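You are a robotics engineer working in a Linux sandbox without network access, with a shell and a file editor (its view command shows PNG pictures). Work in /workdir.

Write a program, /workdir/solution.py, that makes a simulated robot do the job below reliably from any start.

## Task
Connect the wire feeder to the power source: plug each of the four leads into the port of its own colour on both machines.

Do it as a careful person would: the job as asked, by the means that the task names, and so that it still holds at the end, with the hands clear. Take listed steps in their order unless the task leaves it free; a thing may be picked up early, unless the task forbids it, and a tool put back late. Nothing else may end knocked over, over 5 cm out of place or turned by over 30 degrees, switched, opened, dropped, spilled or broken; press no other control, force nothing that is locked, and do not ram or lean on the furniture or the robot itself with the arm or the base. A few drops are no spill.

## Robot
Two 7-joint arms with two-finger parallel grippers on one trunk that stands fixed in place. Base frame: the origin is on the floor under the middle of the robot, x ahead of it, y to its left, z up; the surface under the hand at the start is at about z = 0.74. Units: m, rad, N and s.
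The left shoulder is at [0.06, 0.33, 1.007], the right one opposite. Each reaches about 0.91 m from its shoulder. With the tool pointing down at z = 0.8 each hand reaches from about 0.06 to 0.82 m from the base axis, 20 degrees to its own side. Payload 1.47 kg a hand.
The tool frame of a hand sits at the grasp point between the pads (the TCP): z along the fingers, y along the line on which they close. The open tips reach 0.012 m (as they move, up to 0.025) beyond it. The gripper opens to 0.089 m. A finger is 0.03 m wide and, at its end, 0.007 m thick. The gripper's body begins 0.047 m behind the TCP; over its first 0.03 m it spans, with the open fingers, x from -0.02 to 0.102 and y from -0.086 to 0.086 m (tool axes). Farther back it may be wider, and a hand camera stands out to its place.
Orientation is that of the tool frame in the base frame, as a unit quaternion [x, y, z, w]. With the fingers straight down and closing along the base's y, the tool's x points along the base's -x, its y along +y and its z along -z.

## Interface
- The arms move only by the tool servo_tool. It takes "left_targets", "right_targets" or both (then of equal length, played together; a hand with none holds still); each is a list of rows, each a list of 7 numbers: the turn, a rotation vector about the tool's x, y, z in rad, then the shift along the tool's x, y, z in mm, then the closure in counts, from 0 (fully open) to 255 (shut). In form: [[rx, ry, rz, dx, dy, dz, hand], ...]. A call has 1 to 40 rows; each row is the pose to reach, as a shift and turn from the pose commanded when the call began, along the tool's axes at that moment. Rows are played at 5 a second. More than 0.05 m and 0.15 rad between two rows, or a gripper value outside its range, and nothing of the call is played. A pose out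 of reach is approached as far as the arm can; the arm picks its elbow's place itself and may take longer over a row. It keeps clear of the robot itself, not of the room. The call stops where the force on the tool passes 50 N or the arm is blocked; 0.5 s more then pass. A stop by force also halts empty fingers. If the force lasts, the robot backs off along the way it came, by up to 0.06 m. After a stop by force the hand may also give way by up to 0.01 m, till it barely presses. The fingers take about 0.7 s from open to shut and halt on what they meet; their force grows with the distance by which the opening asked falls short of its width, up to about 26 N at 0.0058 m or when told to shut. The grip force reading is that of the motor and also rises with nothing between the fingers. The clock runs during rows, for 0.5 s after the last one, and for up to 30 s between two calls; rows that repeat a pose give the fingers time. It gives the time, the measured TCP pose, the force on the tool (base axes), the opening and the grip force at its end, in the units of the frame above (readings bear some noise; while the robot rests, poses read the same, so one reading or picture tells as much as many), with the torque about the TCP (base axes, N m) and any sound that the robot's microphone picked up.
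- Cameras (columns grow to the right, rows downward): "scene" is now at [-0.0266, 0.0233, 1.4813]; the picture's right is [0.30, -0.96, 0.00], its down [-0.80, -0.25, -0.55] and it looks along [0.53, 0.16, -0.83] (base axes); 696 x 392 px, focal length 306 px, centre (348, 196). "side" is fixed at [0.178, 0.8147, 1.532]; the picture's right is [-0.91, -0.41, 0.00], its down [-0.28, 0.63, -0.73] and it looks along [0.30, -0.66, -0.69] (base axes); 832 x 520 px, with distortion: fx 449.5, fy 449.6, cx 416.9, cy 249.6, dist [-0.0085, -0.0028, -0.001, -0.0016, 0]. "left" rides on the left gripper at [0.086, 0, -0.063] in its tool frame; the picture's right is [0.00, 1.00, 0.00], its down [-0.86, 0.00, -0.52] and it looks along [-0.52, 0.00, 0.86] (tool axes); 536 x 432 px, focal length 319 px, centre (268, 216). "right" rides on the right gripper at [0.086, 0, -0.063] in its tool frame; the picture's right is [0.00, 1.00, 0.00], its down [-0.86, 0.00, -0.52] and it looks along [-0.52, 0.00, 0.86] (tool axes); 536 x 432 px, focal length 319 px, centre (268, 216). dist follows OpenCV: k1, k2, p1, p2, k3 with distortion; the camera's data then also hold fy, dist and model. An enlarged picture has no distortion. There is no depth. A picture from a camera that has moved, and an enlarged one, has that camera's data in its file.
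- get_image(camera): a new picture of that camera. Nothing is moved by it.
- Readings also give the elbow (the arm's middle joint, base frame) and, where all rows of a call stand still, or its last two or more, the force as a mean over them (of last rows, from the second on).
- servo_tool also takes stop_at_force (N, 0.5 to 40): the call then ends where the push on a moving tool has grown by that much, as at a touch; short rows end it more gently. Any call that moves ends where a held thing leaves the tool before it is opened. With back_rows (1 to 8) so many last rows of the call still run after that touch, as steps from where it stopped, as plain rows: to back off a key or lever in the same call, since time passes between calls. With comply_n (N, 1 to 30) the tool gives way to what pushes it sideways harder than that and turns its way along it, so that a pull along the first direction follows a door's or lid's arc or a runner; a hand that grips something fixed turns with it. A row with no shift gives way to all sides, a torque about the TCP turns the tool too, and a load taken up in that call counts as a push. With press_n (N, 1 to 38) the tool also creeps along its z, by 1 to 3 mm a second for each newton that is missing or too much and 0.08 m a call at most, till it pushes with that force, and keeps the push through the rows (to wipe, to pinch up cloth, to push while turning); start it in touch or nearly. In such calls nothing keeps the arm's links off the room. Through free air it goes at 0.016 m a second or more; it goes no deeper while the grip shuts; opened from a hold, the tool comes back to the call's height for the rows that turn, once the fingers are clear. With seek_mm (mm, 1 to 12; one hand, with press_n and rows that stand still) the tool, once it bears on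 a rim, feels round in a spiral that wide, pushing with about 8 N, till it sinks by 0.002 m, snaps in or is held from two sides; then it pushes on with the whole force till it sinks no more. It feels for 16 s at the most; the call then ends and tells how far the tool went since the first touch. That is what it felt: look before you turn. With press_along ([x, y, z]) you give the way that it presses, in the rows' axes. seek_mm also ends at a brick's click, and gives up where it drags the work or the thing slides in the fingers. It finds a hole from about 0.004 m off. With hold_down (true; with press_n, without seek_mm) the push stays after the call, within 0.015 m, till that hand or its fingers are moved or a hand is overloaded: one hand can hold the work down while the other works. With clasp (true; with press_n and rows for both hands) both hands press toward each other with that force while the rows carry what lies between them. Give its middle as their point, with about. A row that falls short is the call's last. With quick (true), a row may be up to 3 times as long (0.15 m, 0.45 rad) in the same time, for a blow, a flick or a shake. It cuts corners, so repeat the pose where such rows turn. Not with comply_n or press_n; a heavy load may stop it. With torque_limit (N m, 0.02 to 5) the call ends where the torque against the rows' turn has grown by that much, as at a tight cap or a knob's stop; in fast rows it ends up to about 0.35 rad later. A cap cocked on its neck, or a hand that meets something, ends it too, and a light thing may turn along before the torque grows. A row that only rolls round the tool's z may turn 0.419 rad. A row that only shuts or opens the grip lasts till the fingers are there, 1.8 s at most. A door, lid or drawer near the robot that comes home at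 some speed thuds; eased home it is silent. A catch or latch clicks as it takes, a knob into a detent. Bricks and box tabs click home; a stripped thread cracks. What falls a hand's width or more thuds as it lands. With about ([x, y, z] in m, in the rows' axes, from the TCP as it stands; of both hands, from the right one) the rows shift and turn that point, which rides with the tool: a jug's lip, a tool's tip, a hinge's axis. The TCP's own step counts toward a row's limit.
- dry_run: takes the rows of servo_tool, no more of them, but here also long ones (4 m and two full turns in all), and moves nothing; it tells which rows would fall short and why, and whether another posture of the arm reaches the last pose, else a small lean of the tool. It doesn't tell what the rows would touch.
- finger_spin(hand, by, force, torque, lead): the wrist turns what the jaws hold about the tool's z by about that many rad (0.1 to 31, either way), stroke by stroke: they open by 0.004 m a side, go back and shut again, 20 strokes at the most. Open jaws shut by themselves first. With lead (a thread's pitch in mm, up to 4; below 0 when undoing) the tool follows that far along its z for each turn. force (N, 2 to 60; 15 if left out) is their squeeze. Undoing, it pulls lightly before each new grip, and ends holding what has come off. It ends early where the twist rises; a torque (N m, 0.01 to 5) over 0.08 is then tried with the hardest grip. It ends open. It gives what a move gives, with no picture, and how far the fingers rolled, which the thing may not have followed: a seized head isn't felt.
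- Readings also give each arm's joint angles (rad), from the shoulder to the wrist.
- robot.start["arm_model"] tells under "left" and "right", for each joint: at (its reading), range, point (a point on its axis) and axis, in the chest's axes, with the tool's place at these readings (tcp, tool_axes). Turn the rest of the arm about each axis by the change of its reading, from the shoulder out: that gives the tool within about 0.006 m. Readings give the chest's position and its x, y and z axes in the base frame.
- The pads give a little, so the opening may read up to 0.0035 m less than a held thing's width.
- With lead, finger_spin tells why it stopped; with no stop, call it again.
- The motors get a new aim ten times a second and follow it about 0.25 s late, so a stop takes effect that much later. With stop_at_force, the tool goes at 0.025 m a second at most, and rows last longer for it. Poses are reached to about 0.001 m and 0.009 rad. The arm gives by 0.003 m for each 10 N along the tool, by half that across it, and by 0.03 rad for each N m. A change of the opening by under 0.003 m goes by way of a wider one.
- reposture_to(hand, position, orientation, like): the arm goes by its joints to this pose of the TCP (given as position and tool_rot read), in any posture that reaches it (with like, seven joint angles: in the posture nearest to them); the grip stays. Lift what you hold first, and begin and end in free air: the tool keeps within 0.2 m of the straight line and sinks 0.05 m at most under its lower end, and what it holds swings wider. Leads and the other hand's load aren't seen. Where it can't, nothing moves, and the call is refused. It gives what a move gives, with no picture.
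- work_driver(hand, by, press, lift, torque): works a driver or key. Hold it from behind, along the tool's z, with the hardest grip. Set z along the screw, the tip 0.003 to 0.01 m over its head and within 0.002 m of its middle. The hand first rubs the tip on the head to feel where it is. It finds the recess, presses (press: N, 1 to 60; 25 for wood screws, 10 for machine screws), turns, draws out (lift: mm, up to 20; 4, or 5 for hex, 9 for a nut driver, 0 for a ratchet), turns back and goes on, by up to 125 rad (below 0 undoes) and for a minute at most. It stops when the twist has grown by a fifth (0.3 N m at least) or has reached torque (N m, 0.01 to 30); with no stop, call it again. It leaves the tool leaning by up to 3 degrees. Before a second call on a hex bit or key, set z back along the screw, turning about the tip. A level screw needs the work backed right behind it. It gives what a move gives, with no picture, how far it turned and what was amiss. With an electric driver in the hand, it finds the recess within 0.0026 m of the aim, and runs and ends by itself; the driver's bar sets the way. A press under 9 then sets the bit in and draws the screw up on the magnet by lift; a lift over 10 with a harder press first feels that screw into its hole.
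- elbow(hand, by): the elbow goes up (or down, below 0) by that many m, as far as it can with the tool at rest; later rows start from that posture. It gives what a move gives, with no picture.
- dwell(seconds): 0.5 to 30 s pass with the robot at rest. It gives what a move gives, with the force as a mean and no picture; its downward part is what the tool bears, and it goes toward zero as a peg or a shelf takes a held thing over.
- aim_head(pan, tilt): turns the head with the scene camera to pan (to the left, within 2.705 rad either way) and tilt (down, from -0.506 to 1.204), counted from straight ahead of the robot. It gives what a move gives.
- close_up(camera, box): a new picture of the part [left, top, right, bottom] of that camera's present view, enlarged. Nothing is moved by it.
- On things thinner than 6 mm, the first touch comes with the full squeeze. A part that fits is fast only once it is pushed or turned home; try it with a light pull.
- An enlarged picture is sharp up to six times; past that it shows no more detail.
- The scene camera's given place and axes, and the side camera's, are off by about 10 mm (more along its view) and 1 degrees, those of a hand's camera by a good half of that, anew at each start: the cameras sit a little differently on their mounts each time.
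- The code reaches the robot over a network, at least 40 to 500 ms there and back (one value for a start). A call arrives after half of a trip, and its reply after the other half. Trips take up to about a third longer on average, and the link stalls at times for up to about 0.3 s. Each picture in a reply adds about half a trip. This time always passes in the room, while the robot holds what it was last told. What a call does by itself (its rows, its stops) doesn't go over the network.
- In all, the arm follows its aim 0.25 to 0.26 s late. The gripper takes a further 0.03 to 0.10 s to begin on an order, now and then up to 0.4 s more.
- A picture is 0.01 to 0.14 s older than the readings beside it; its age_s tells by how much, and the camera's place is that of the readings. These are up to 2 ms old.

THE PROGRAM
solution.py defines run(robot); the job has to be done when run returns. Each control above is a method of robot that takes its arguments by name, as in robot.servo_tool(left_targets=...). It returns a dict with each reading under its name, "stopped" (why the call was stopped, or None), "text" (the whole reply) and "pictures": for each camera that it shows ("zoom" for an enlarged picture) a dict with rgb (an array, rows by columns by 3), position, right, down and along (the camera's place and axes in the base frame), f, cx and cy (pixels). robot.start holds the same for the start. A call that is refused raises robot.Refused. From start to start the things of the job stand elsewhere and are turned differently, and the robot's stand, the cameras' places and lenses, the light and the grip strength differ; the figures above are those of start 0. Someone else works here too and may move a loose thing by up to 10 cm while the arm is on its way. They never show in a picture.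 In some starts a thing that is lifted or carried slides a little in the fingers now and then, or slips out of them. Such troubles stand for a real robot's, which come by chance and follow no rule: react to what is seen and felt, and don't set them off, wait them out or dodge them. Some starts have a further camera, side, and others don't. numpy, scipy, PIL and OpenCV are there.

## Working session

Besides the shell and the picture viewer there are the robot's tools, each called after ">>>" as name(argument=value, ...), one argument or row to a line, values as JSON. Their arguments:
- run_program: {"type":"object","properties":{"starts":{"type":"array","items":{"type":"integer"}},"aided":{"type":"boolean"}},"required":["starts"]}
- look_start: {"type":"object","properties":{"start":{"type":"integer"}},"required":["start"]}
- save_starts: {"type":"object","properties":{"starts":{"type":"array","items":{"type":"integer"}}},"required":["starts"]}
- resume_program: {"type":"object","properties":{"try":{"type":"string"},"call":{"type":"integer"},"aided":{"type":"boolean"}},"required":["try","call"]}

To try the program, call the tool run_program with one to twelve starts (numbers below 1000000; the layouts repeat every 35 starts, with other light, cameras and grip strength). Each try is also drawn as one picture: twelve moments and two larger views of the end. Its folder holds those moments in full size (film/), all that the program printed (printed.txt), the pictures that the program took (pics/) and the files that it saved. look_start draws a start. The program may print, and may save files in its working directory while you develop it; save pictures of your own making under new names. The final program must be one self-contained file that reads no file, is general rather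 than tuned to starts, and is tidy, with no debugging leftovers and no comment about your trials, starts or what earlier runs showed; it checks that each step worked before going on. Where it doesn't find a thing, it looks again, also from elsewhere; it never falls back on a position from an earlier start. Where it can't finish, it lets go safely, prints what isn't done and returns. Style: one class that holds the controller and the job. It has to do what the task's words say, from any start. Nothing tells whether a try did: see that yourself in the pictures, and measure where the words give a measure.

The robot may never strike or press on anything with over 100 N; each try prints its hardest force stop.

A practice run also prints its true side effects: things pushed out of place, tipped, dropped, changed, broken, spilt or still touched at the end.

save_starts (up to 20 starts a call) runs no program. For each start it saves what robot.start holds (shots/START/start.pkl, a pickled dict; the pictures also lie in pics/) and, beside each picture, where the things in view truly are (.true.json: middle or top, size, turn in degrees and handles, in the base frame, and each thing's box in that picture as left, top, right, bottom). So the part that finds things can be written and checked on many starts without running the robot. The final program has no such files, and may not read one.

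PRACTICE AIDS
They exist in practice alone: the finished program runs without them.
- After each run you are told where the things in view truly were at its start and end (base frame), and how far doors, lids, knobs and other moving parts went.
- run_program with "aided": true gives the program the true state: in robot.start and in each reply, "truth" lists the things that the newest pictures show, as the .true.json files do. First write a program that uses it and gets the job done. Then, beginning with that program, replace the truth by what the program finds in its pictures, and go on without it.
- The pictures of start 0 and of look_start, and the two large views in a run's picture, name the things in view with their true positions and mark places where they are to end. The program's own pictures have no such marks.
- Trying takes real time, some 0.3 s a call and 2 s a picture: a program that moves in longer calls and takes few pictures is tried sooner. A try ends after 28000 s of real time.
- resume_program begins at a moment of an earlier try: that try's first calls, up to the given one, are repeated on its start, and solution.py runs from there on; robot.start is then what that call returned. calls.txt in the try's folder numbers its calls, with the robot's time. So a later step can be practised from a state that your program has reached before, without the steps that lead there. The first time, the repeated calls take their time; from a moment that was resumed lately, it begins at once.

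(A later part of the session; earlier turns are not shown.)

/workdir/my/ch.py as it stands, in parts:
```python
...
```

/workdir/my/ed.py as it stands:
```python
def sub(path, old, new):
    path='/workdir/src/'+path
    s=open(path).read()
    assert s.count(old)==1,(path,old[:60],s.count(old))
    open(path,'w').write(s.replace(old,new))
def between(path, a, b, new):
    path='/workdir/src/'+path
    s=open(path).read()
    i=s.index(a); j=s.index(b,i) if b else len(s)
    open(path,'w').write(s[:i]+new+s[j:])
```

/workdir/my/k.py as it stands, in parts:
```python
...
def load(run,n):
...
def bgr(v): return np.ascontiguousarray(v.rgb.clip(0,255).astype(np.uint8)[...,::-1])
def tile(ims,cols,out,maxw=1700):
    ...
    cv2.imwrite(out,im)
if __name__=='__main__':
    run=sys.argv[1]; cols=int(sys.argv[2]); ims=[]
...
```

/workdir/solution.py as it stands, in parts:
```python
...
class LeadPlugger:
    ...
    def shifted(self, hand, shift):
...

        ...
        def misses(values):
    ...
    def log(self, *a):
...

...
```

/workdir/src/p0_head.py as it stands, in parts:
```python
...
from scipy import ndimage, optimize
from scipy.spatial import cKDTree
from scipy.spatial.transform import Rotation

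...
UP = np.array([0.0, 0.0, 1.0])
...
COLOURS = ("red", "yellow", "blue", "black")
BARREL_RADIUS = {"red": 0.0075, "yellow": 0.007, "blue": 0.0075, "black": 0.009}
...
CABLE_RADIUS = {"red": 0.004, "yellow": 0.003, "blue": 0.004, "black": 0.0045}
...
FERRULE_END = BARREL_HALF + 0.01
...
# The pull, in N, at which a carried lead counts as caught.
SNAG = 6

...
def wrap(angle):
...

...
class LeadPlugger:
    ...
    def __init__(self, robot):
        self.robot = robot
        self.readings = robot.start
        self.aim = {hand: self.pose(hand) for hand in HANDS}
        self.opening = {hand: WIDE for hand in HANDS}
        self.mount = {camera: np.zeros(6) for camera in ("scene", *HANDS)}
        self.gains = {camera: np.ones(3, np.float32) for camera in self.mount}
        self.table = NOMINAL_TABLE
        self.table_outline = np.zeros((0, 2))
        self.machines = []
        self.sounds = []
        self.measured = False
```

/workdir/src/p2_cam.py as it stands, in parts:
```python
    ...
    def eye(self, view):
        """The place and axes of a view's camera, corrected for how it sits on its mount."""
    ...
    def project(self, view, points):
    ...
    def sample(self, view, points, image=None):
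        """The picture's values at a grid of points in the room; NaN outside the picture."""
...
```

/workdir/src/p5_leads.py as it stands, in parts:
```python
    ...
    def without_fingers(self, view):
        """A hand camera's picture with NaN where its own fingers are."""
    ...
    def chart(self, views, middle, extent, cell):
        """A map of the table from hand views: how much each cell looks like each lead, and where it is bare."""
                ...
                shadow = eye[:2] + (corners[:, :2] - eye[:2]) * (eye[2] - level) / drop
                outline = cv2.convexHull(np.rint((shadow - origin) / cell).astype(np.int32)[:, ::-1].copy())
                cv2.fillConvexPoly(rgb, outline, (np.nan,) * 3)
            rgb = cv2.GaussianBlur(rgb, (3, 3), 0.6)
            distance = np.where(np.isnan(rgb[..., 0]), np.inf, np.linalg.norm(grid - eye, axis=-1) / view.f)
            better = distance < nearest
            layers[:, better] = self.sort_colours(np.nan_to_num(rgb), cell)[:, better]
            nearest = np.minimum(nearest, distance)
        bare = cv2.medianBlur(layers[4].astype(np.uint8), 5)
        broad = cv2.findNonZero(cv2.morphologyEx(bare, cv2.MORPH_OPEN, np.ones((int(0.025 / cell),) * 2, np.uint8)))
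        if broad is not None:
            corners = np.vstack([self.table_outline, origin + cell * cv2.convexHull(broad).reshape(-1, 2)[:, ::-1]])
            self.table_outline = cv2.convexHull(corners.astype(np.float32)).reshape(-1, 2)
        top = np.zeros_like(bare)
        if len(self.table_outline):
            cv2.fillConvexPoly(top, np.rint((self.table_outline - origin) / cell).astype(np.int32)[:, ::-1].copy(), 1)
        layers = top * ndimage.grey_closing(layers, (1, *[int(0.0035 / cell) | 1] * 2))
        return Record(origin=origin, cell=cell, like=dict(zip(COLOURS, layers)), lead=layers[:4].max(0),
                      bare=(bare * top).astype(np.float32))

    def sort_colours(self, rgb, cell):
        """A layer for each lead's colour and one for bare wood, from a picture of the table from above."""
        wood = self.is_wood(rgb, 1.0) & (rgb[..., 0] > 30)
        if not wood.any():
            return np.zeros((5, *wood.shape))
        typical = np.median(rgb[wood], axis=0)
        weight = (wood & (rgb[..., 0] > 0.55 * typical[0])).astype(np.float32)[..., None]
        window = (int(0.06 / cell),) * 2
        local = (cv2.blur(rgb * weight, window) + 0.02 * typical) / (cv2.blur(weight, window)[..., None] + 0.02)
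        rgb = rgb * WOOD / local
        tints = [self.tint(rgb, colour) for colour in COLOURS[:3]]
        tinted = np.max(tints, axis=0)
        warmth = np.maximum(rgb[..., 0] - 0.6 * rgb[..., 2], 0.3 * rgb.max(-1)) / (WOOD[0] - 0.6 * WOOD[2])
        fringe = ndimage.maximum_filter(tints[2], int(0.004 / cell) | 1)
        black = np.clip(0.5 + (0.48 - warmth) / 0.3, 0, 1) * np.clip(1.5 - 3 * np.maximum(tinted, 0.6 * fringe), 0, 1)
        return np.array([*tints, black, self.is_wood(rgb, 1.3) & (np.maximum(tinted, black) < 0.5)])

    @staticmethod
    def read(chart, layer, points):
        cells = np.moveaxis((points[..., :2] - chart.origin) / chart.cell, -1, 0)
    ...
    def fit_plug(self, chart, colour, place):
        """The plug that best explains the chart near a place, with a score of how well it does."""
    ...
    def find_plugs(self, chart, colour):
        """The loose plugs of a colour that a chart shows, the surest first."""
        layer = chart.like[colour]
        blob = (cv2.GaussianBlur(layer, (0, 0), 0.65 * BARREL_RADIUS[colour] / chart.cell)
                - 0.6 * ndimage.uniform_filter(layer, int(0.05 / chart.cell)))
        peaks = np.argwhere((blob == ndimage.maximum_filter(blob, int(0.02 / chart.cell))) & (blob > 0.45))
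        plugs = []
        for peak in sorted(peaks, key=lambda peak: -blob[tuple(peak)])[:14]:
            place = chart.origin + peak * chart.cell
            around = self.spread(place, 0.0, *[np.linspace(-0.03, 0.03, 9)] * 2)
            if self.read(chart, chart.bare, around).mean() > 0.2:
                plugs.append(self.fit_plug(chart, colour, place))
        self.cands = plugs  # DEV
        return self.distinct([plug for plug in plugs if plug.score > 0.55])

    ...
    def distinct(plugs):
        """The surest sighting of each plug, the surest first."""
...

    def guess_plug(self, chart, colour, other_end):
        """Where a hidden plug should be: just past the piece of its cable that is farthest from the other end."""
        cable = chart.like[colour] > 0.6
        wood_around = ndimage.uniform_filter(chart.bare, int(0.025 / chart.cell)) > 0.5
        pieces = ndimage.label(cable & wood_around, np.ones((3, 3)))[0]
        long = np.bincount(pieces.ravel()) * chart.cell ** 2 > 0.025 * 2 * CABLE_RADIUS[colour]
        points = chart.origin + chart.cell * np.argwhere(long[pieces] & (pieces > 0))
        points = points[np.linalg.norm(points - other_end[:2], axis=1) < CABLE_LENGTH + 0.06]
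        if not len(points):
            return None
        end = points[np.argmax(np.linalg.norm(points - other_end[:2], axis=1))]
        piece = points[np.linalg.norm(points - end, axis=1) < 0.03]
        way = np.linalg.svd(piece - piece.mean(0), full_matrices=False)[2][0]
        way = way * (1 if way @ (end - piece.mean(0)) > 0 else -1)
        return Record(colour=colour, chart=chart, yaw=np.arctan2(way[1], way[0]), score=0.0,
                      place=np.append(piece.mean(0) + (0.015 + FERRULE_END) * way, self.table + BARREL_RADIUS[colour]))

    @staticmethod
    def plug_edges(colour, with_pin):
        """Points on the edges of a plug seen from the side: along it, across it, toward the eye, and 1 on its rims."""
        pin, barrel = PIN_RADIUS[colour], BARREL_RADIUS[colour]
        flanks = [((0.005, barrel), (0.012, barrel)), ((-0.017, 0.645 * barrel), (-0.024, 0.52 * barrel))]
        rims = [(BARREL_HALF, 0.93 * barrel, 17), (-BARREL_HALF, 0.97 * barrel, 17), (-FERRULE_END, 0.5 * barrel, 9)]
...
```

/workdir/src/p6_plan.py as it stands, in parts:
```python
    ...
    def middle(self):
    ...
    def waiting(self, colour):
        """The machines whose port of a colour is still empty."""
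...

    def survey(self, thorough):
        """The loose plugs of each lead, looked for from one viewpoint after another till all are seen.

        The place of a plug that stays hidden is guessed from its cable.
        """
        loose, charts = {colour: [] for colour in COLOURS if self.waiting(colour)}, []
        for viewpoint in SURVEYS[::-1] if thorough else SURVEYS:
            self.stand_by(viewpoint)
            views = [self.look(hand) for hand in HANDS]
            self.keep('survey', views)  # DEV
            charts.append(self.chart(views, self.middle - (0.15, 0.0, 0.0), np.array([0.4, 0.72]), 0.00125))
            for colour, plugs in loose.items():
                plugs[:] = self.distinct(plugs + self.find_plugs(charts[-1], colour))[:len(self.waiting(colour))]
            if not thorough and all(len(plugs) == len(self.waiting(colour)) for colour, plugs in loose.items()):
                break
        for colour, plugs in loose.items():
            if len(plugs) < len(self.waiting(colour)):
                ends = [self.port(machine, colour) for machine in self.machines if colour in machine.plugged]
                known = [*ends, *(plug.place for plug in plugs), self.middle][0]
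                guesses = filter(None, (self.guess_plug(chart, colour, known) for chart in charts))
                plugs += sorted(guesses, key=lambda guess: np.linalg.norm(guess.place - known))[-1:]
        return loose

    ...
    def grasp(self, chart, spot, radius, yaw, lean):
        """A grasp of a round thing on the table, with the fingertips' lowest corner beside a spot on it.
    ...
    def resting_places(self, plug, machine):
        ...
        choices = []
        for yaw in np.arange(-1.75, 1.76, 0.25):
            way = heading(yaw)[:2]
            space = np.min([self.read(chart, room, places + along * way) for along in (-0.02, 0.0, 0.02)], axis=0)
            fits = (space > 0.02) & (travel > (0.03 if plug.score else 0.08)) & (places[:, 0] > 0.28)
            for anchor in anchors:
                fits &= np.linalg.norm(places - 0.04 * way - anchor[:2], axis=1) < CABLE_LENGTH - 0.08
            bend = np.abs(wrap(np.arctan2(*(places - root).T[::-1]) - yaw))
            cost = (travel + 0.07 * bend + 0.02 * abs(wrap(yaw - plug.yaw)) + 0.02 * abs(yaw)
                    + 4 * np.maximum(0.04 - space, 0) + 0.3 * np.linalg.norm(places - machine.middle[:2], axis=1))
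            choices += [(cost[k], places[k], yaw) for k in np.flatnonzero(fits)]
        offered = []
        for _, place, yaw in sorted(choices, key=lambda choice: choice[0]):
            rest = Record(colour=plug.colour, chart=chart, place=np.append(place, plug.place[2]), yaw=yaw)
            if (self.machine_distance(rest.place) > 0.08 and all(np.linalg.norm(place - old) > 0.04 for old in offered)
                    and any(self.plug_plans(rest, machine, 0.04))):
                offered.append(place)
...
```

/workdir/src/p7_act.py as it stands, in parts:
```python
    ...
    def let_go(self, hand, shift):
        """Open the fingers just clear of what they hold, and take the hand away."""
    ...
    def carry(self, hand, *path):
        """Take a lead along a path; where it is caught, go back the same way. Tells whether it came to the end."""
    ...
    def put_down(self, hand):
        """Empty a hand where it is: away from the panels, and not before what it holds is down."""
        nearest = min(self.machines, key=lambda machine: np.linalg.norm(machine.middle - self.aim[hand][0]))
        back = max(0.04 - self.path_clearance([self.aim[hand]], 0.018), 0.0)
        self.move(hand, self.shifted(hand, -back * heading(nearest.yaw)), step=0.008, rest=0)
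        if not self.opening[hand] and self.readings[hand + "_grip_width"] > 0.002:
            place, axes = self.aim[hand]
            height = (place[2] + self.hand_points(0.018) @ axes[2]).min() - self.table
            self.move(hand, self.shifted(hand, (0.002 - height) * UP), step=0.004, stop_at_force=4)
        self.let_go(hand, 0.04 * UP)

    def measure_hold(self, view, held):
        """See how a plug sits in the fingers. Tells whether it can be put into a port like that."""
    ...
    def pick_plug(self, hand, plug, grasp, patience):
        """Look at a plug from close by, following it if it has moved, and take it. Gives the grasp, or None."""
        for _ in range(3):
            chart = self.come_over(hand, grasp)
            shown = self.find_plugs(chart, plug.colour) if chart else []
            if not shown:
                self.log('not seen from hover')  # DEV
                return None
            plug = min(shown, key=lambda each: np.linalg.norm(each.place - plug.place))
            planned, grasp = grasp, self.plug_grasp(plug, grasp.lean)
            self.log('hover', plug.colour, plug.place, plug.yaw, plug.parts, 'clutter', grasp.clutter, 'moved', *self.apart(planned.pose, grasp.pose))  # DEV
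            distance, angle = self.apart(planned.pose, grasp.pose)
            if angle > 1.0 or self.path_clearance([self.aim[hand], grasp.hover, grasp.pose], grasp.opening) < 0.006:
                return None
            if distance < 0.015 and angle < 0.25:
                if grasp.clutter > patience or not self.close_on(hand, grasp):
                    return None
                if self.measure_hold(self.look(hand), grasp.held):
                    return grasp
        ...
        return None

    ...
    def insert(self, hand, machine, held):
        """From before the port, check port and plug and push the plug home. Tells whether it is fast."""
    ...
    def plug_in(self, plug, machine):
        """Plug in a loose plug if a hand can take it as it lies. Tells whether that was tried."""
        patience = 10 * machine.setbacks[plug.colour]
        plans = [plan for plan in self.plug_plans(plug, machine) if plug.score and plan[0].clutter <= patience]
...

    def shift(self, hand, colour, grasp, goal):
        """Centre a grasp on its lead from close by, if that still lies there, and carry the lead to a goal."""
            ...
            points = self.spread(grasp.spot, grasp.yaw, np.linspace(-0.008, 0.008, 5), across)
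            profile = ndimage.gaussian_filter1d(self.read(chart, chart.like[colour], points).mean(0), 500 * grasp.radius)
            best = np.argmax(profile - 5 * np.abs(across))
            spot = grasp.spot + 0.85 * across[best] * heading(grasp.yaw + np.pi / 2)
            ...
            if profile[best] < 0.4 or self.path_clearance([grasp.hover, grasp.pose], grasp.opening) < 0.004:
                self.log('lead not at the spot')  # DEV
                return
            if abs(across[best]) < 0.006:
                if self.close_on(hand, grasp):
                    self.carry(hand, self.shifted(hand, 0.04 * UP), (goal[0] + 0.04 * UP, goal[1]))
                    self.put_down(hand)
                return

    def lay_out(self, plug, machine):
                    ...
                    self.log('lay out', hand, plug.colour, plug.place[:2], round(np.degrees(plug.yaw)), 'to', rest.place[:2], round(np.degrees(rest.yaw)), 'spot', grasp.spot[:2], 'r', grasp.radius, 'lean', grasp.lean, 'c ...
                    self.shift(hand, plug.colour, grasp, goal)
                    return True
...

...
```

View /workdir/my/out.png

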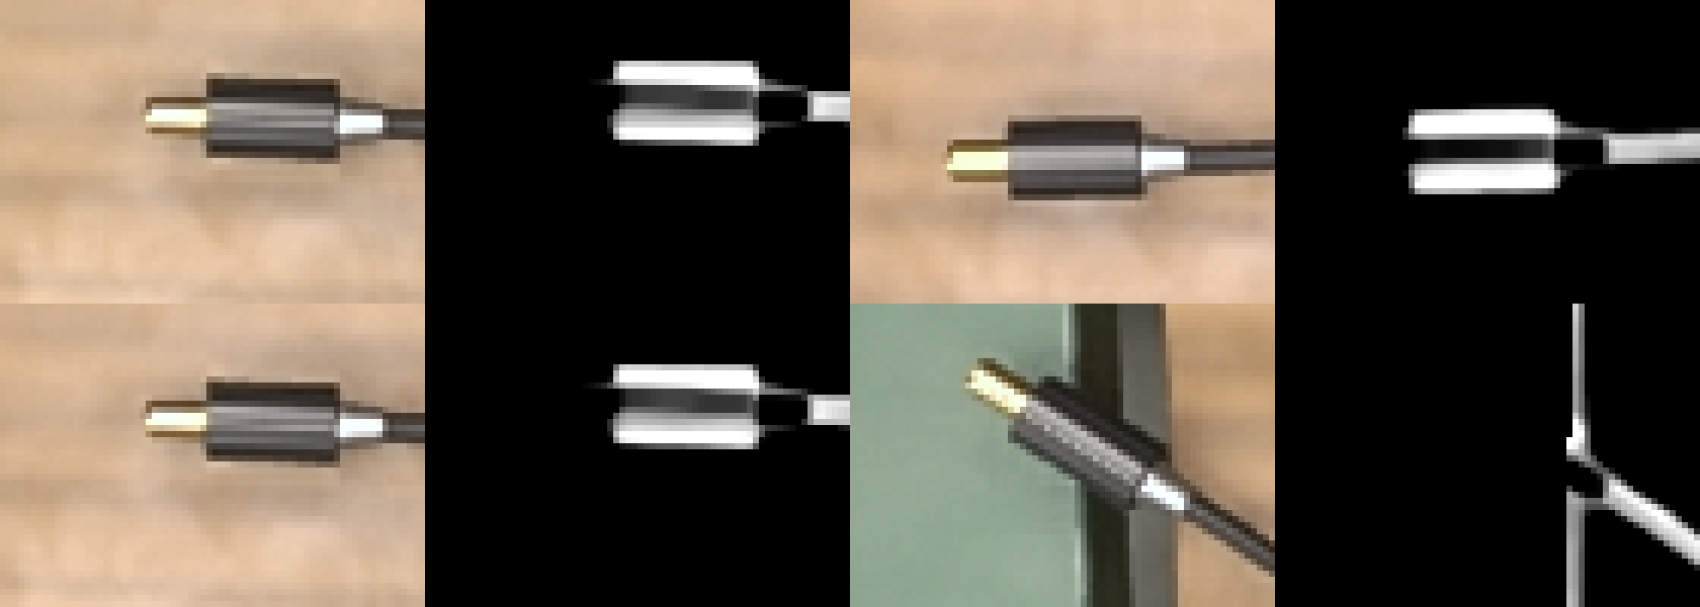

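```bash
cd /workdir && cat > my/sv.py <<'E'
"""sv.py run cols n... : top-down mosaics of surveys"""
import sys; sys.path.insert(0,'/workdir/my')
from k import *
def mosaic(P,d,cell=0.0018):
    x,y=np.meshgrid(np.arange(P.middle[0]+0.08,0.16,-cell),np.arange(0.6,-0.45,-cell),indexing='ij')
    g=np.dstack([x,y,np.full_like(x,P.table+0.0075)]); out=np.zeros(g.shape,np.float32); best=np.full(x.shape,9.)
    for v in d['views']:
        rgb=P.sample(v,g,P.without_fingers(v)); dist=np.where(np.isnan(rgb[...,0]),9,np.linalg.norm(g-P.eye(v)[0],axis=-1))
        m=dist<best; out[m]=rgb[m]; best=np.minimum(best,dist)
    return np.ascontiguousarray(out.clip(0,255).astype(np.uint8)[...,::-1])
if __name__=='__main__':
    run=sys.argv[1]; ims=[]
    ns=sys.argv[3:] or [f.split('/')[-1][1:4] for f in sorted(glob.glob(f'/workdir/runs/{run}/k*survey.pkl'))]
    for n in ns:
        P,d=load(run,n); im=mosaic(P,d); cv2.putText(im,f"{n} t{d['clock']:.0f}",(5,18),0,0.6,(0,255,255),2); ims.append(im)
    tile(ims,int(sys.argv[2]),'/workdir/my/out.png',1800)
E
python3 my/sv.py 012_start14 3 1 4 8 10 12 14 16 18 20 24 28 32; grep -e plans -e errands runs/012_start14/log.txt | head -24 | cut -c1-140
```

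```text
[79.5] errands red(0.595,-0.264,-79,0.92) red(0.469,0.319,95,0.91) black(0.488,0.431,90,0.81) black(0.484,-0.173,-90,0.82) yellow(0.419,0.43
[79.5] plans 0 clutter 0
[120.4] errands red(0.521,-0.284,-62,0.91) red(0.476,0.303,97,0.93) yellow(0.419,0.436,84,0.78) yellow(0.349,-0.162,-97,0.82) black(0.484,-0
[120.4] plans 3 clutter 0
[174.3] errands red(0.472,0.304,98,0.92) yellow(0.419,0.436,84,0.77) yellow(0.349,-0.162,-97,0.83) black(0.486,-0.173,-89,0.72) black(0.191,
[174.3] plans 0 clutter 83
[213.1] errands red(0.441,0.287,86,0.93) yellow(0.419,0.435,84,0.79) yellow(0.349,-0.162,-97,0.84) black(0.492,-0.177,-70,0.66) black(0.190,
[213.1] plans 0 clutter 48
[251.0] errands red(0.428,0.258,84,0.94) yellow(0.419,0.435,84,0.78) yellow(0.349,-0.162,-97,0.84) black(0.495,-0.197,-62,0.59) black(0.190,
[251.0] plans 0 clutter 44
[290.1] errands red(0.502,0.238,55,0.93) yellow(0.419,0.436,83,0.76) yellow(0.349,-0.162,-97,0.83) black(0.491,-0.202,-64,0.65) black(0.190,
[327.3] errands red(0.407,0.197,57,0.92) yellow(0.419,0.419,77,0.80) yellow(0.346,-0.166,-71,0.84) black(0.446,0.317,62,0.76) black(0.190,-0
[327.3] plans 0 clutter 95
[362.4] errands red(0.418,0.156,44,0.90) black(0.489,-0.210,-33,0.67) black(0.465,0.273,58,0.81) yellow(0.419,0.419,77,0.85) yellow(0.336,-0
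[362.4] plans 0 clutter 105
[398.5] errands red(0.484,0.195,45,0.91) yellow(0.419,0.419,78,0.83) yellow(0.336,-0.169,-74,0.85) black(0.473,-0.217,-55,0.75) black(0.191,
[398.5] plans 3 clutter 0
[447.6] errands yellow(0.419,0.419,78,0.82) yellow(0.336,-0.169,-74,0.84) black(0.430,-0.189,-83,0.77) black(0.190,-0.350,-114,0.66) blue(0.
[447.6] plans 3 clutter 0
[509.6] errands yellow(0.325,-0.233,-78,0.79) black(0.430,-0.189,-83,0.78) black(0.190,-0.350,-114,0.67) blue(0.284,-0.178,-90,0.89) blue(0.
[509.6] plans 3 clutter 0
[572.8] errands black(0.430,-0.189,-83,0.77) black(0.191,-0.352,-108,0.66) blue(0.283,-0.177,-90,0.88) blue(0.290,0.423,89,0.83)
[572.8] plans 3 clutter 0
[689.6] errands black(0.348,0.254,124,0.00) blue(0.283,-0.177,-90,0.89) blue(0.290,0.425,90,0.89)
```

View /workdir/my/out.png

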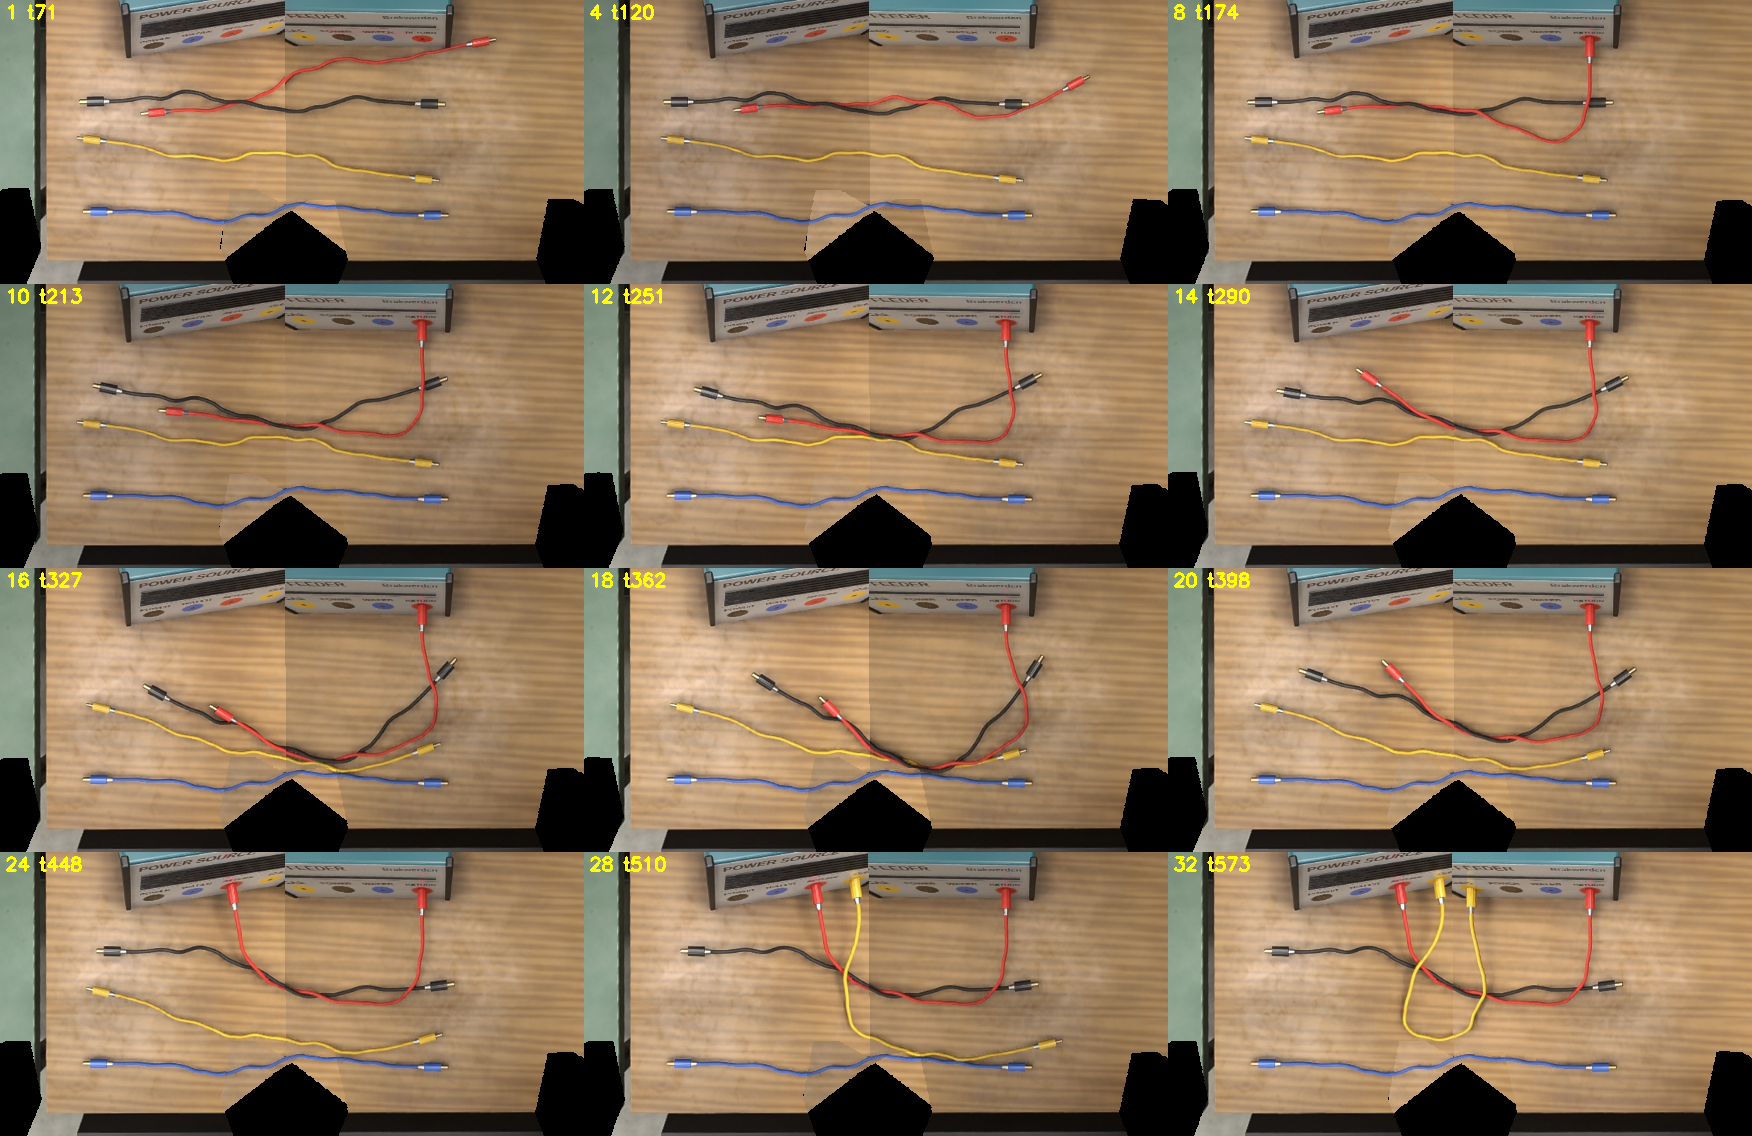

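```bash
cd /workdir && python3 - <<'E'
import sys; sys.path.insert(0,'my')
from ed import *
sub('p0_head.py','SNAG = 6','SNAG = 10')
sub('p0_head.py','from scipy.spatial import cKDTree\n','from scipy.sparse import csgraph\nfrom scipy.spatial import distance_matrix\n')
sub('p0_head.py','        self.sounds = []\n','        self.sounds = []\n        self.misses = []\n')
between('p5_leads.py','        bare = cv2.medianBlur','    def sort_colours','''        bare = cv2.medianBlur(layers[4].astype(np.uint8), 5)
        top = self.table_top(bare, origin, cell)
        leads = top * ndimage.grey_closing(layers[:4], (1, *[int(0.0035 / cell) | 1] * 2))
        glare = (bare == 0) & (leads.sum(0) - leads < 0.5)
        leads = np.where(glare, ndimage.grey_closing(leads, (1, *[int(0.009 / cell) | 1] * 2)), leads)
        return Record(origin=origin, cell=cell, like=dict(zip(COLOURS, leads)), lead=leads.max(0),
                      bare=(bare * top).astype(np.float32))

    def table_top(self, bare, origin, cell):
        """The cells of a chart that are on the table, whose outline grows with each wide stretch of wood seen."""
        patches = ndimage.label(bare)[0]
        wide = bare * (np.bincount(patches.ravel()) * cell ** 2 > 0.1)[patches]
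        wood = cv2.findNonZero(cv2.morphologyEx(wide, cv2.MORPH_OPEN, np.ones((int(0.025 / cell),) * 2, np.uint8)))
        if wood is not None:
            corners = np.vstack([self.table_outline, origin + cell * cv2.convexHull(wood).reshape(-1, 2)[:, ::-1]])
            self.table_outline = cv2.convexHull(corners.astype(np.float32)).reshape(-1, 2)
        top = np.zeros_like(bare)
        if len(self.table_outline):
            cv2.fillConvexPoly(top, np.rint((self.table_outline - origin) / cell).astype(np.int32)[:, ::-1].copy(), 1)
        return top

''')
sub('p5_leads.py','(blob > 0.45)','(blob > 0.4)')
between('p5_leads.py','    def guess_plug','    @staticmethod\n    def plug_edges','''    def guess_plug(self, chart, colour, other_end):
        """Where a hidden plug should be: just past where its cable, traced from the other end, is last seen."""
        wood_around = ndimage.uniform_filter(chart.bare, int(0.025 / chart.cell)) > 0.45
        pieces = ndimage.label((chart.like[colour] > 0.6) & wood_around, np.ones((3, 3)))[0]
        long = np.bincount(pieces.ravel()) * chart.cell ** 2 > 0.02 * 2 * CABLE_RADIUS[colour]
        core = ndimage.binary_erosion(long[pieces] & (pieces > 0), np.ones((3, 3)))
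        points = chart.origin + 0.005 * np.unique(np.rint(np.argwhere(core) * chart.cell / 0.005), axis=0)
        if len(points) < 4:
            return None
        gaps = distance_matrix(points, points)
        along = csgraph.shortest_path(csgraph.minimum_spanning_tree(gaps * (gaps < 0.09)), directed=False,
                                      indices=np.argmin(np.linalg.norm(points - other_end[:2], axis=1)))
        along[np.isinf(along)] = 0.0
        last = np.argmax(along)
        piece = points[gaps[last] < 0.03]
        way = np.linalg.svd(piece - piece.mean(0), full_matrices=False)[2][0]
        way = way * (1 if way @ (points[last] - piece.mean(0)) > 0 else -1)
        return Record(colour=colour, chart=chart, yaw=np.arctan2(way[1], way[0]), score=0.0,
                      traced=np.count_nonzero(along),
                      place=np.append(piece.mean(0) + (0.015 + FERRULE_END) * way, self.table + BARREL_RADIUS[colour]))

''')
sub('p6_plan.py','key=lambda guess: np.linalg.norm(guess.place - known))','key=lambda guess: guess.traced)')
sub('p6_plan.py','''                plugs[:] = self.distinct(plugs + self.find_plugs(charts[-1], colour))[:len(self.waiting(colour))]
''','''                shown = filter(self.credible, self.find_plugs(charts[-1], colour))
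                plugs[:] = self.distinct([*plugs, *shown])[:len(self.waiting(colour))]
''')
sub('p6_plan.py','    def survey(self, thorough):','''    def credible(self, plug):
        """False for a plug at a place where a close look has twice found none."""
        return sum(miss.colour == plug.colour and np.linalg.norm(miss.place - plug.place) < 0.02
                   for miss in self.misses) < 2

    def survey(self, thorough):''')
sub('p6_plan.py','0.02 * abs(wrap(yaw - plug.yaw)) +','0.025 * wrap(yaw - plug.yaw) ** 2 +')
sub('p7_act.py','''                self.log('not seen from hover')  # DEV
''','''                self.log('not seen from hover')  # DEV
                self.misses.append(plug)
''')
sub('p7_act.py','''                self.log('lead not at the spot')  # DEV
''','''                self.log('lead not at the spot')  # DEV
                self.misses.append(plug)
''')
sub('p7_act.py','def shift(self, hand, colour, grasp, goal):','def shift(self, hand, plug, grasp, goal):')
sub('p7_act.py','''            profile = ndimage.gaussian_filter1d(self.read(chart, chart.like[colour], points).mean(0), 500 * grasp.radius)
''','''            profile = self.read(chart, chart.like[plug.colour], points).mean(0)
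            profile = ndimage.gaussian_filter1d(profile, 500 * grasp.radius)
''')
sub('p7_act.py','''                    self.carry(hand, self.shifted(hand, 0.04 * UP), (goal[0] + 0.04 * UP, goal[1]))
''','''                    lift = (0.04 if plug.score else 0.08) * UP
                    self.carry(hand, self.shifted(hand, lift), (goal[0] + lift, goal[1]))
''')
sub('p7_act.py','self.shift(hand, plug.colour, grasp, goal)','self.shift(hand, plug, grasp, goal)')
sub('p7_act.py','''step=0.004, stop_at_force=4)
        self.let_go(hand, 0.04 * UP)
''','''step=0.004, stop_at_force=4)
        self.let_go(hand, 0.04 * UP)
        self.opening[hand] = 0.06
''')
sub('p7_act.py','patience = 10 * machine','patience = 25 * machine')
E
./build.sh; grep -n cKDTree solution.py; cat > my/pe.py <<'E'
"""pe.py prefix : offline plug detection on all kept surveys"""
import sys; sys.path.insert(0,'/workdir/my')
from k import *
from multiprocessing import Pool
def one(f):
    run=f.split('/')[-2]; n=f.split('/')[-1][1:4]
    P,d=load(run,n); P.table_outline=np.zeros((0,2))
    ch=P.chart(d['views'],P.middle-(0.15,0,0),np.array([0.4,0.72]),0.00125)
    out=[];sc=[]
    for c in S.COLOURS:
        w=len(P.waiting(c))
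        if not w: continue
        pl=P.find_plugs(ch,c); sc+=[(c,p.score) for p in pl[:w]]
        T=[np.array(t['centre']) for t in d['truth'] if t['name']==c+' plug']
        if len(pl)!=w or min(p.score for p in pl)<0.65: out.append(f"{run} {n} {c} want {w} got {[(p.place[:2].round(3).tolist(),round(float(p.score),2)) for p in pl]}")
    o=P.table_outline
    if o[:,0].min()<0.17: out.append(f'{run} {n} outline {o.min(0)} {o.max(0)}')
    return out,sc
if __name__=='__main__':
    fs=[f for a in sys.argv[1:] for f in sorted(glob.glob(f'/workdir/runs/{a}*/k*survey.pkl'))]
    R=Pool(2).map(one,fs)
    for o,_ in R:
        for l in o: print(l)
    for c in S.COLOURS: print(c,np.percentile([s for _,sc in R for k,s in sc if k==c],[0,2,10,50]).round(2))
E
time python3 my/pe.py 010 012_start1[0128] 012_start9; python3 my/ch.py 012_start14 32 36 | head
```

```text
010_start1 013 black want 2 got [([0.506, 0.446], 0.83)]
010_start13 001 yellow want 2 got [([0.455, -0.151], 0.89), ([0.4, 0.44], 0.58)]
010_start13 003 yellow want 2 got [([0.437, -0.159], 0.87), ([0.4, 0.44], 0.57)]
010_start13 007 yellow want 2 got [([0.433, -0.16], 0.89), ([0.398, 0.438], 0.6)]
010_start13 007 black want 2 got [([0.364, -0.273], 0.89), ([0.405, 0.323], 0.63)]
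010_start13 011 yellow want 2 got [([0.433, -0.16], 0.82), ([0.398, 0.438], 0.63)]
010_start13 017 yellow want 1 got []
010_start13 021 yellow want 1 got []
010_start13 025 yellow want 1 got []
010_start13 029 yellow want 1 got []
010_start13 030 yellow want 1 got []
010_start13 034 yellow want 1 got []
010_start13 035 yellow want 1 got []
010_start13 036 yellow want 1 got [([0.348, 0.233], 0.59)]
010_start13 038 yellow want 1 got []
010_start13 039 yellow want 1 got []
010_start13 040 yellow want 1 got []
010_start13 041 yellow want 1 got []
010_start13 042 yellow want 1 got []
010_start2 026 yellow want 2 got [([0.599, 0.443], 0.88)]
010_start2 030 yellow want 2 got [([0.599, 0.443], 0.88)]
010_start2 032 yellow want 2 got [([0.597, 0.437], 0.89)]
010_start2 036 yellow want 2 got [([0.597, 0.44], 0.91)]
010_start2 041 yellow want 2 got [([0.595, 0.435], 0.89)]
010_start2 045 yellow want 2 got [([0.595, 0.435], 0.88)]
010_start2 051 yellow want 1 got []
010_start2 052 yellow want 1 got []
010_start2 053 yellow want 1 got []
010_start2 056 yellow want 1 got []
010_start2 057 yellow want 1 got []
010_start2 058 yellow want 1 got []
010_start2 059 yellow want 1 got []
010_start2 060 yellow want 1 got []
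010_start2 062 yellow want 1 got []
010_start2 063 yellow want 1 got []
010_start2 068 yellow want 1 got []
010_start2 069 yellow want 1 got []
010_start2 070 yellow want 1 got []
010_start4 003 yellow want 2 got [([0.388, -0.167], 0.89), ([0.408, 0.432], 0.62)]
010_start4 011 yellow want 2 got [([0.388, -0.167], 0.9), ([0.408, 0.433], 0.62)]
010_start4 014 yellow want 2 got [([0.388, -0.167], 0.87), ([0.408, 0.433], 0.63)]
010_start4 016 yellow want 2 got [([0.388, -0.168], 0.87), ([0.408, 0.433], 0.61)]
010_start4 020 yellow want 2 got [([0.388, -0.169], 0.9), ([0.408, 0.433], 0.63)]
010_start4 022 yellow want 2 got [([0.388, -0.169], 0.9), ([0.408, 0.433], 0.6)]
010_start4 024 yellow want 2 got [([0.388, -0.169], 0.89), ([0.408, 0.433], 0.63)]
010_start4 026 yellow want 2 got [([0.388, -0.169], 0.82), ([0.408, 0.433], 0.61)]
010_start4 030 yellow want 2 got [([0.388, -0.168], 0.88), ([0.408, 0.433], 0.59)]
010_start4 033 yellow want 2 got [([0.388, -0.168], 0.88), ([0.408, 0.433], 0.63)]
012_start10 001 yellow want 2 got [([0.305, 0.386], 0.71), ([0.369, -0.212], 0.62)]
012_start10 003 yellow want 2 got [([0.305, 0.386], 0.67), ([0.369, -0.212], 0.55)]
012_start10 003 black want 2 got [([0.375, 0.242], 0.83), ([0.438, -0.356], 0.63)]
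012_start10 018 yellow want 2 got [([0.305, 0.386], 0.72), ([0.366, -0.213], 0.63)]
012_start10 018 black want 1 got [([0.423, -0.232], 0.57)]
012_start10 022 yellow want 1 got []
012_start10 022 black want 1 got [([0.423, -0.232], 0.6)]
012_start10 027 yellow want 1 got []
012_start10 032 black want 1 got [([0.422, -0.232], 0.59)]
012_start10 040 black want 1 got [([0.422, -0.231], 0.56)]
012_start10 044 black want 1 got [([0.422, -0.231], 0.61)]
012_start11 007 yellow want 2 got [([0.436, 0.443], 0.8), ([0.435, -0.151], 0.59)]
012_start11 008 yellow want 2 got [([0.436, 0.444], 0.9), ([0.435, -0.152], 0.55)]
012_start11 009 yellow want 2 got [([0.436, 0.442], 0.77), ([0.435, -0.151], 0.58)]
012_start12 003 black want 2 got [([0.502, 0.36], 0.81), ([0.498, -0.239], 0.64)]
012_start12 011 black want 2 got [([0.501, 0.361], 0.79), ([0.498, -0.239], 0.57)]
012_start18 031 yellow want 2 got [([0.273, -0.245], 0.84), ([0.365, 0.345], 0.63)]
012_start9 015 red want 2 got [([0.415, -0.088], 0.88)]
red [0.74 0.8  0.87 0.92]
yellow [0.55 0.59 0.66 0.84]
blue [0.67 0.7  0.78 0.86]
black [0.56 0.6  0.71 0.82]
32 blue [ 0.283 -0.177] -90 0.89 [0.9  0.89 0.   1.   0.   0.42 0.  ]
32 blue [0.29  0.423] 89 0.87 [0.88 0.86 0.   0.84 0.   0.   0.  ]
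32 black [ 0.43  -0.189] -83 0.84 [0.87 0.8  0.   1.   0.   0.01 0.  ]
32 black [ 0.191 -0.351] -109 0.66 [0.66 0.88 0.53 1.   0.   0.   0.  ]
36 blue [ 0.283 -0.177] -90 0.9 [0.89 0.9  0.   1.   0.   0.   0.  ]
36 blue [0.29  0.423] 90 0.86 [0.87 0.85 0.   0.89 0.   0.   0.  ]
real	0m59.332s
user	1m47.806s
sys	0m7.770s
```

```bash
cd /workdir && cat > my/a.py <<'E'
import sys; sys.path.insert(0,'/workdir/my')
from k import *
from scipy import ndimage
ims=[]
for run,n,col,pl in (('010_start13',1,'yellow',(0.4,0.44)),('010_start13',17,'yellow',(0.37,0.25)),('010_start4',30,'yellow',(0.408,0.433)),('012_start10',3,'yellow',(0.369,-0.212)),('012_start10',22,'yellow',(0.33,-0.27)),('012_start11',8,'yellow',(0.435,-0.152)),
   ('012_start10',18,'black',(0.423,-0.232)),('012_start12',11,'black',(0.498,-0.239)),('012_start14',32,'black',(0.49,0.4)),('012_start9',15,'red',(0.5,0.44))):
    P,d=load(run,n);P.table_outline=np.zeros((0,2))
    ch=P.chart(d['views'],P.middle-(0.15,0,0),np.array([0.4,0.72]),0.00125)
    T=[t['centre'][:2] for t in d['truth'] if t['name']==col+' plug']
    if T:
        t=min(T,key=lambda t:np.linalg.norm(np.subtract(t,pl)))
        if np.linalg.norm(np.subtract(t,pl))<0.15: pl=t
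    layer=ch.like[col]
    i,j=((np.array(pl)-ch.origin)/ch.cell).astype(int)
    p=P.fit_plug(ch,col,np.array(pl)); print(run,n,p.place.round(3),round(p.score,2),p.parts)
    v=min(d['views'],key=lambda v:np.linalg.norm(v.place[:2]-pl)); c,r=P.project(v,np.array([*pl,0.75])).astype(int)
    ims.append(cv2.resize(bgr(v)[r-25:r+25,c-35:c+35],None,fx=6,fy=6,interpolation=0))
    if '-v' in sys.argv: print(v.rgb[r-7:r+8,c].astype(int).tolist())
    ims.append(cv2.cvtColor(cv2.resize((255*layer[i-25:i+25,j-35:j+35][::-1,::-1]).astype(np.uint8),None,fx=6,fy=6,interpolation=0),cv2.COLOR_GRAY2BGR))
tile(ims,4,'my/out.png')
E
python3 my/a.py -v | cut -c1-300; grep errands runs/012_start10/log.txt | sed -n 7,8p | cut -c1-100;  grep errands runs/012_start9/log.txt | sed -n 6p | cut -c1-130
```

```text
010_start13 1 [0.4   0.44  0.747] 0.58 [0.7  0.61 0.   0.55 0.   0.   0.  ]
[[197, 166, 133], [192, 158, 113], [191, 151, 84], [215, 170, 77], [247, 198, 88], [268, 224, 109], [271, 235, 124], [271, 248, 142], [271, 251, 146], [271, 245, 136], [268, 229, 116], [247, 203, 96], [223, 182, 97], [204, 170, 113], [197, 168, 130]]
010_start13 17 [0.366 0.222 0.747] 0.21 [0.4  0.03 0.02 1.   0.83 0.87 0.96]
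[[216, 175, 134], [222, 182, 138], [224, 184, 138], [224, 183, 139], [221, 180, 137], [218, 177, 137], [209, 171, 133], [205, 168, 131], [201, 165, 131], [196, 161, 128], [194, 159, 129], [193, 159, 128], [191, 156, 122], [190, 154, 111], [196, 156, 94]]
010_start4 30 [0.408 0.433 0.747] 0.6 [0.7  0.63 0.   0.56 0.   0.11 0.  ]
[[155, 127, 93], [154, 121, 68], [169, 131, 56], [189, 148, 59], [215, 173, 81], [235, 193, 105], [245, 203, 116], [246, 204, 114], [241, 199, 103], [230, 189, 88], [211, 172, 75], [193, 158, 81], [169, 139, 88], [155, 128, 96], [154, 129, 105]]
012_start10 3 [ 0.369 -0.212  0.747] 0.55 [0.63 0.53 0.   0.7  0.   0.   0.01]
[[239, 203, 164], [233, 196, 152], [229, 191, 127], [241, 207, 110], [250, 230, 104], [252, 252, 122], [252, 253, 140], [252, 255, 162], [252, 255, 170], [252, 255, 164], [252, 255, 147], [252, 252, 132], [250, 234, 122], [243, 213, 130], [232, 197, 142]]
012_start10 22 [ 0.324 -0.27   0.747] -0.24 [0. 0. 0. 0. 0. 0. 0.]
[[205, 170, 133], [201, 166, 131], [196, 163, 129], [198, 166, 131], [201, 168, 133], [206, 174, 137], [209, 176, 139], [204, 171, 135], [198, 166, 131], [193, 161, 127], [184, 154, 121], [181, 153, 121], [179, 151, 120], [179, 151, 120], [178, 150, 118]]
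012_start11 8 [ 0.436 -0.152  0.747] 0.55 [0.66 0.44 0.   1.   0.   0.13 0.03]
[[151, 123, 82], [157, 123, 55], [169, 131, 38], [184, 145, 42], [192, 154, 54], [173, 136, 49], [218, 178, 102], [199, 152, 89], [249, 184, 127], [151, 69, 24], [161, 55, 22], [192, 66, 45], [218, 78, 65], [228, 81, 73], [241, 95, 87]]
012_start10 18 [ 0.423 -0.232  0.749] 0.56 [0.58 0.61 0.   0.69 0.   0.   0.  ]
[[229, 196, 163], [184, 157, 130], [116, 97, 78], [70, 59, 48], [79, 72, 65], [95, 90, 85], [104, 99, 95], [143, 138, 134], [180, 175, 170], [183, 178, 172], [174, 169, 164], [142, 137, 132], [93, 88, 82], [68, 60, 51], [96, 83, 68]]
012_start12 11 [ 0.498 -0.238  0.749] 0.57 [0.71 0.66 0.   0.43 0.   0.   0.  ]
[[178, 155, 131], [122, 104, 86], [62, 49, 41], [43, 36, 32], [65, 61, 58], [93, 90, 87], [91, 88, 84], [102, 99, 94], [128, 124, 118], [106, 103, 98], [93, 90, 86], [73, 70, 66], [51, 46, 41], [63, 53, 44], [117, 101, 82]]
012_start14 32 [0.492 0.398 0.749] 0.68 [0.65 0.7  0.   0.85 0.   0.   0.  ]
[[76, 62, 48], [48, 39, 33], [49, 44, 40], [72, 67, 63], [160, 156, 152], [154, 149, 145], [120, 114, 111], [139, 135, 132], [94, 90, 87], [109, 107, 105], [79, 75, 72], [50, 43, 38], [77, 63, 51], [176, 156, 135], [192, 166, 140]]
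012_start9 15 [0.494 0.44  0.747] -0.22 [0.   0.   0.   0.05 0.   0.   0.  ]
[[140, 112, 85], [142, 112, 85], [147, 117, 89], [150, 121, 91], [154, 125, 93], [156, 126, 94], [158, 127, 95], [159, 128, 96], [158, 127, 96], [157, 127, 96], [156, 127, 95], [154, 124, 93], [153, 123, 93], [154, 124, 95], [152, 123, 94]]
[376.1] errands yellow(0.380,-0.284,-80,0.61) black(0.031,-0.405,-161,0.66) blue(0.312,-0.231,-84,0.
[451.3] errands yellow(0.384,-0.287,-62,0.59) black(0.031,-0.405,-161,0.66) blue(0.311,-0.225,-72,0.
[264.8] errands blue(0.451,0.358,48,0.86) red(0.466,0.496,73,0.93) red(0.415,-0.088,-72,0.88) black(0.373,-0.295,-90,0.81) black(0
```

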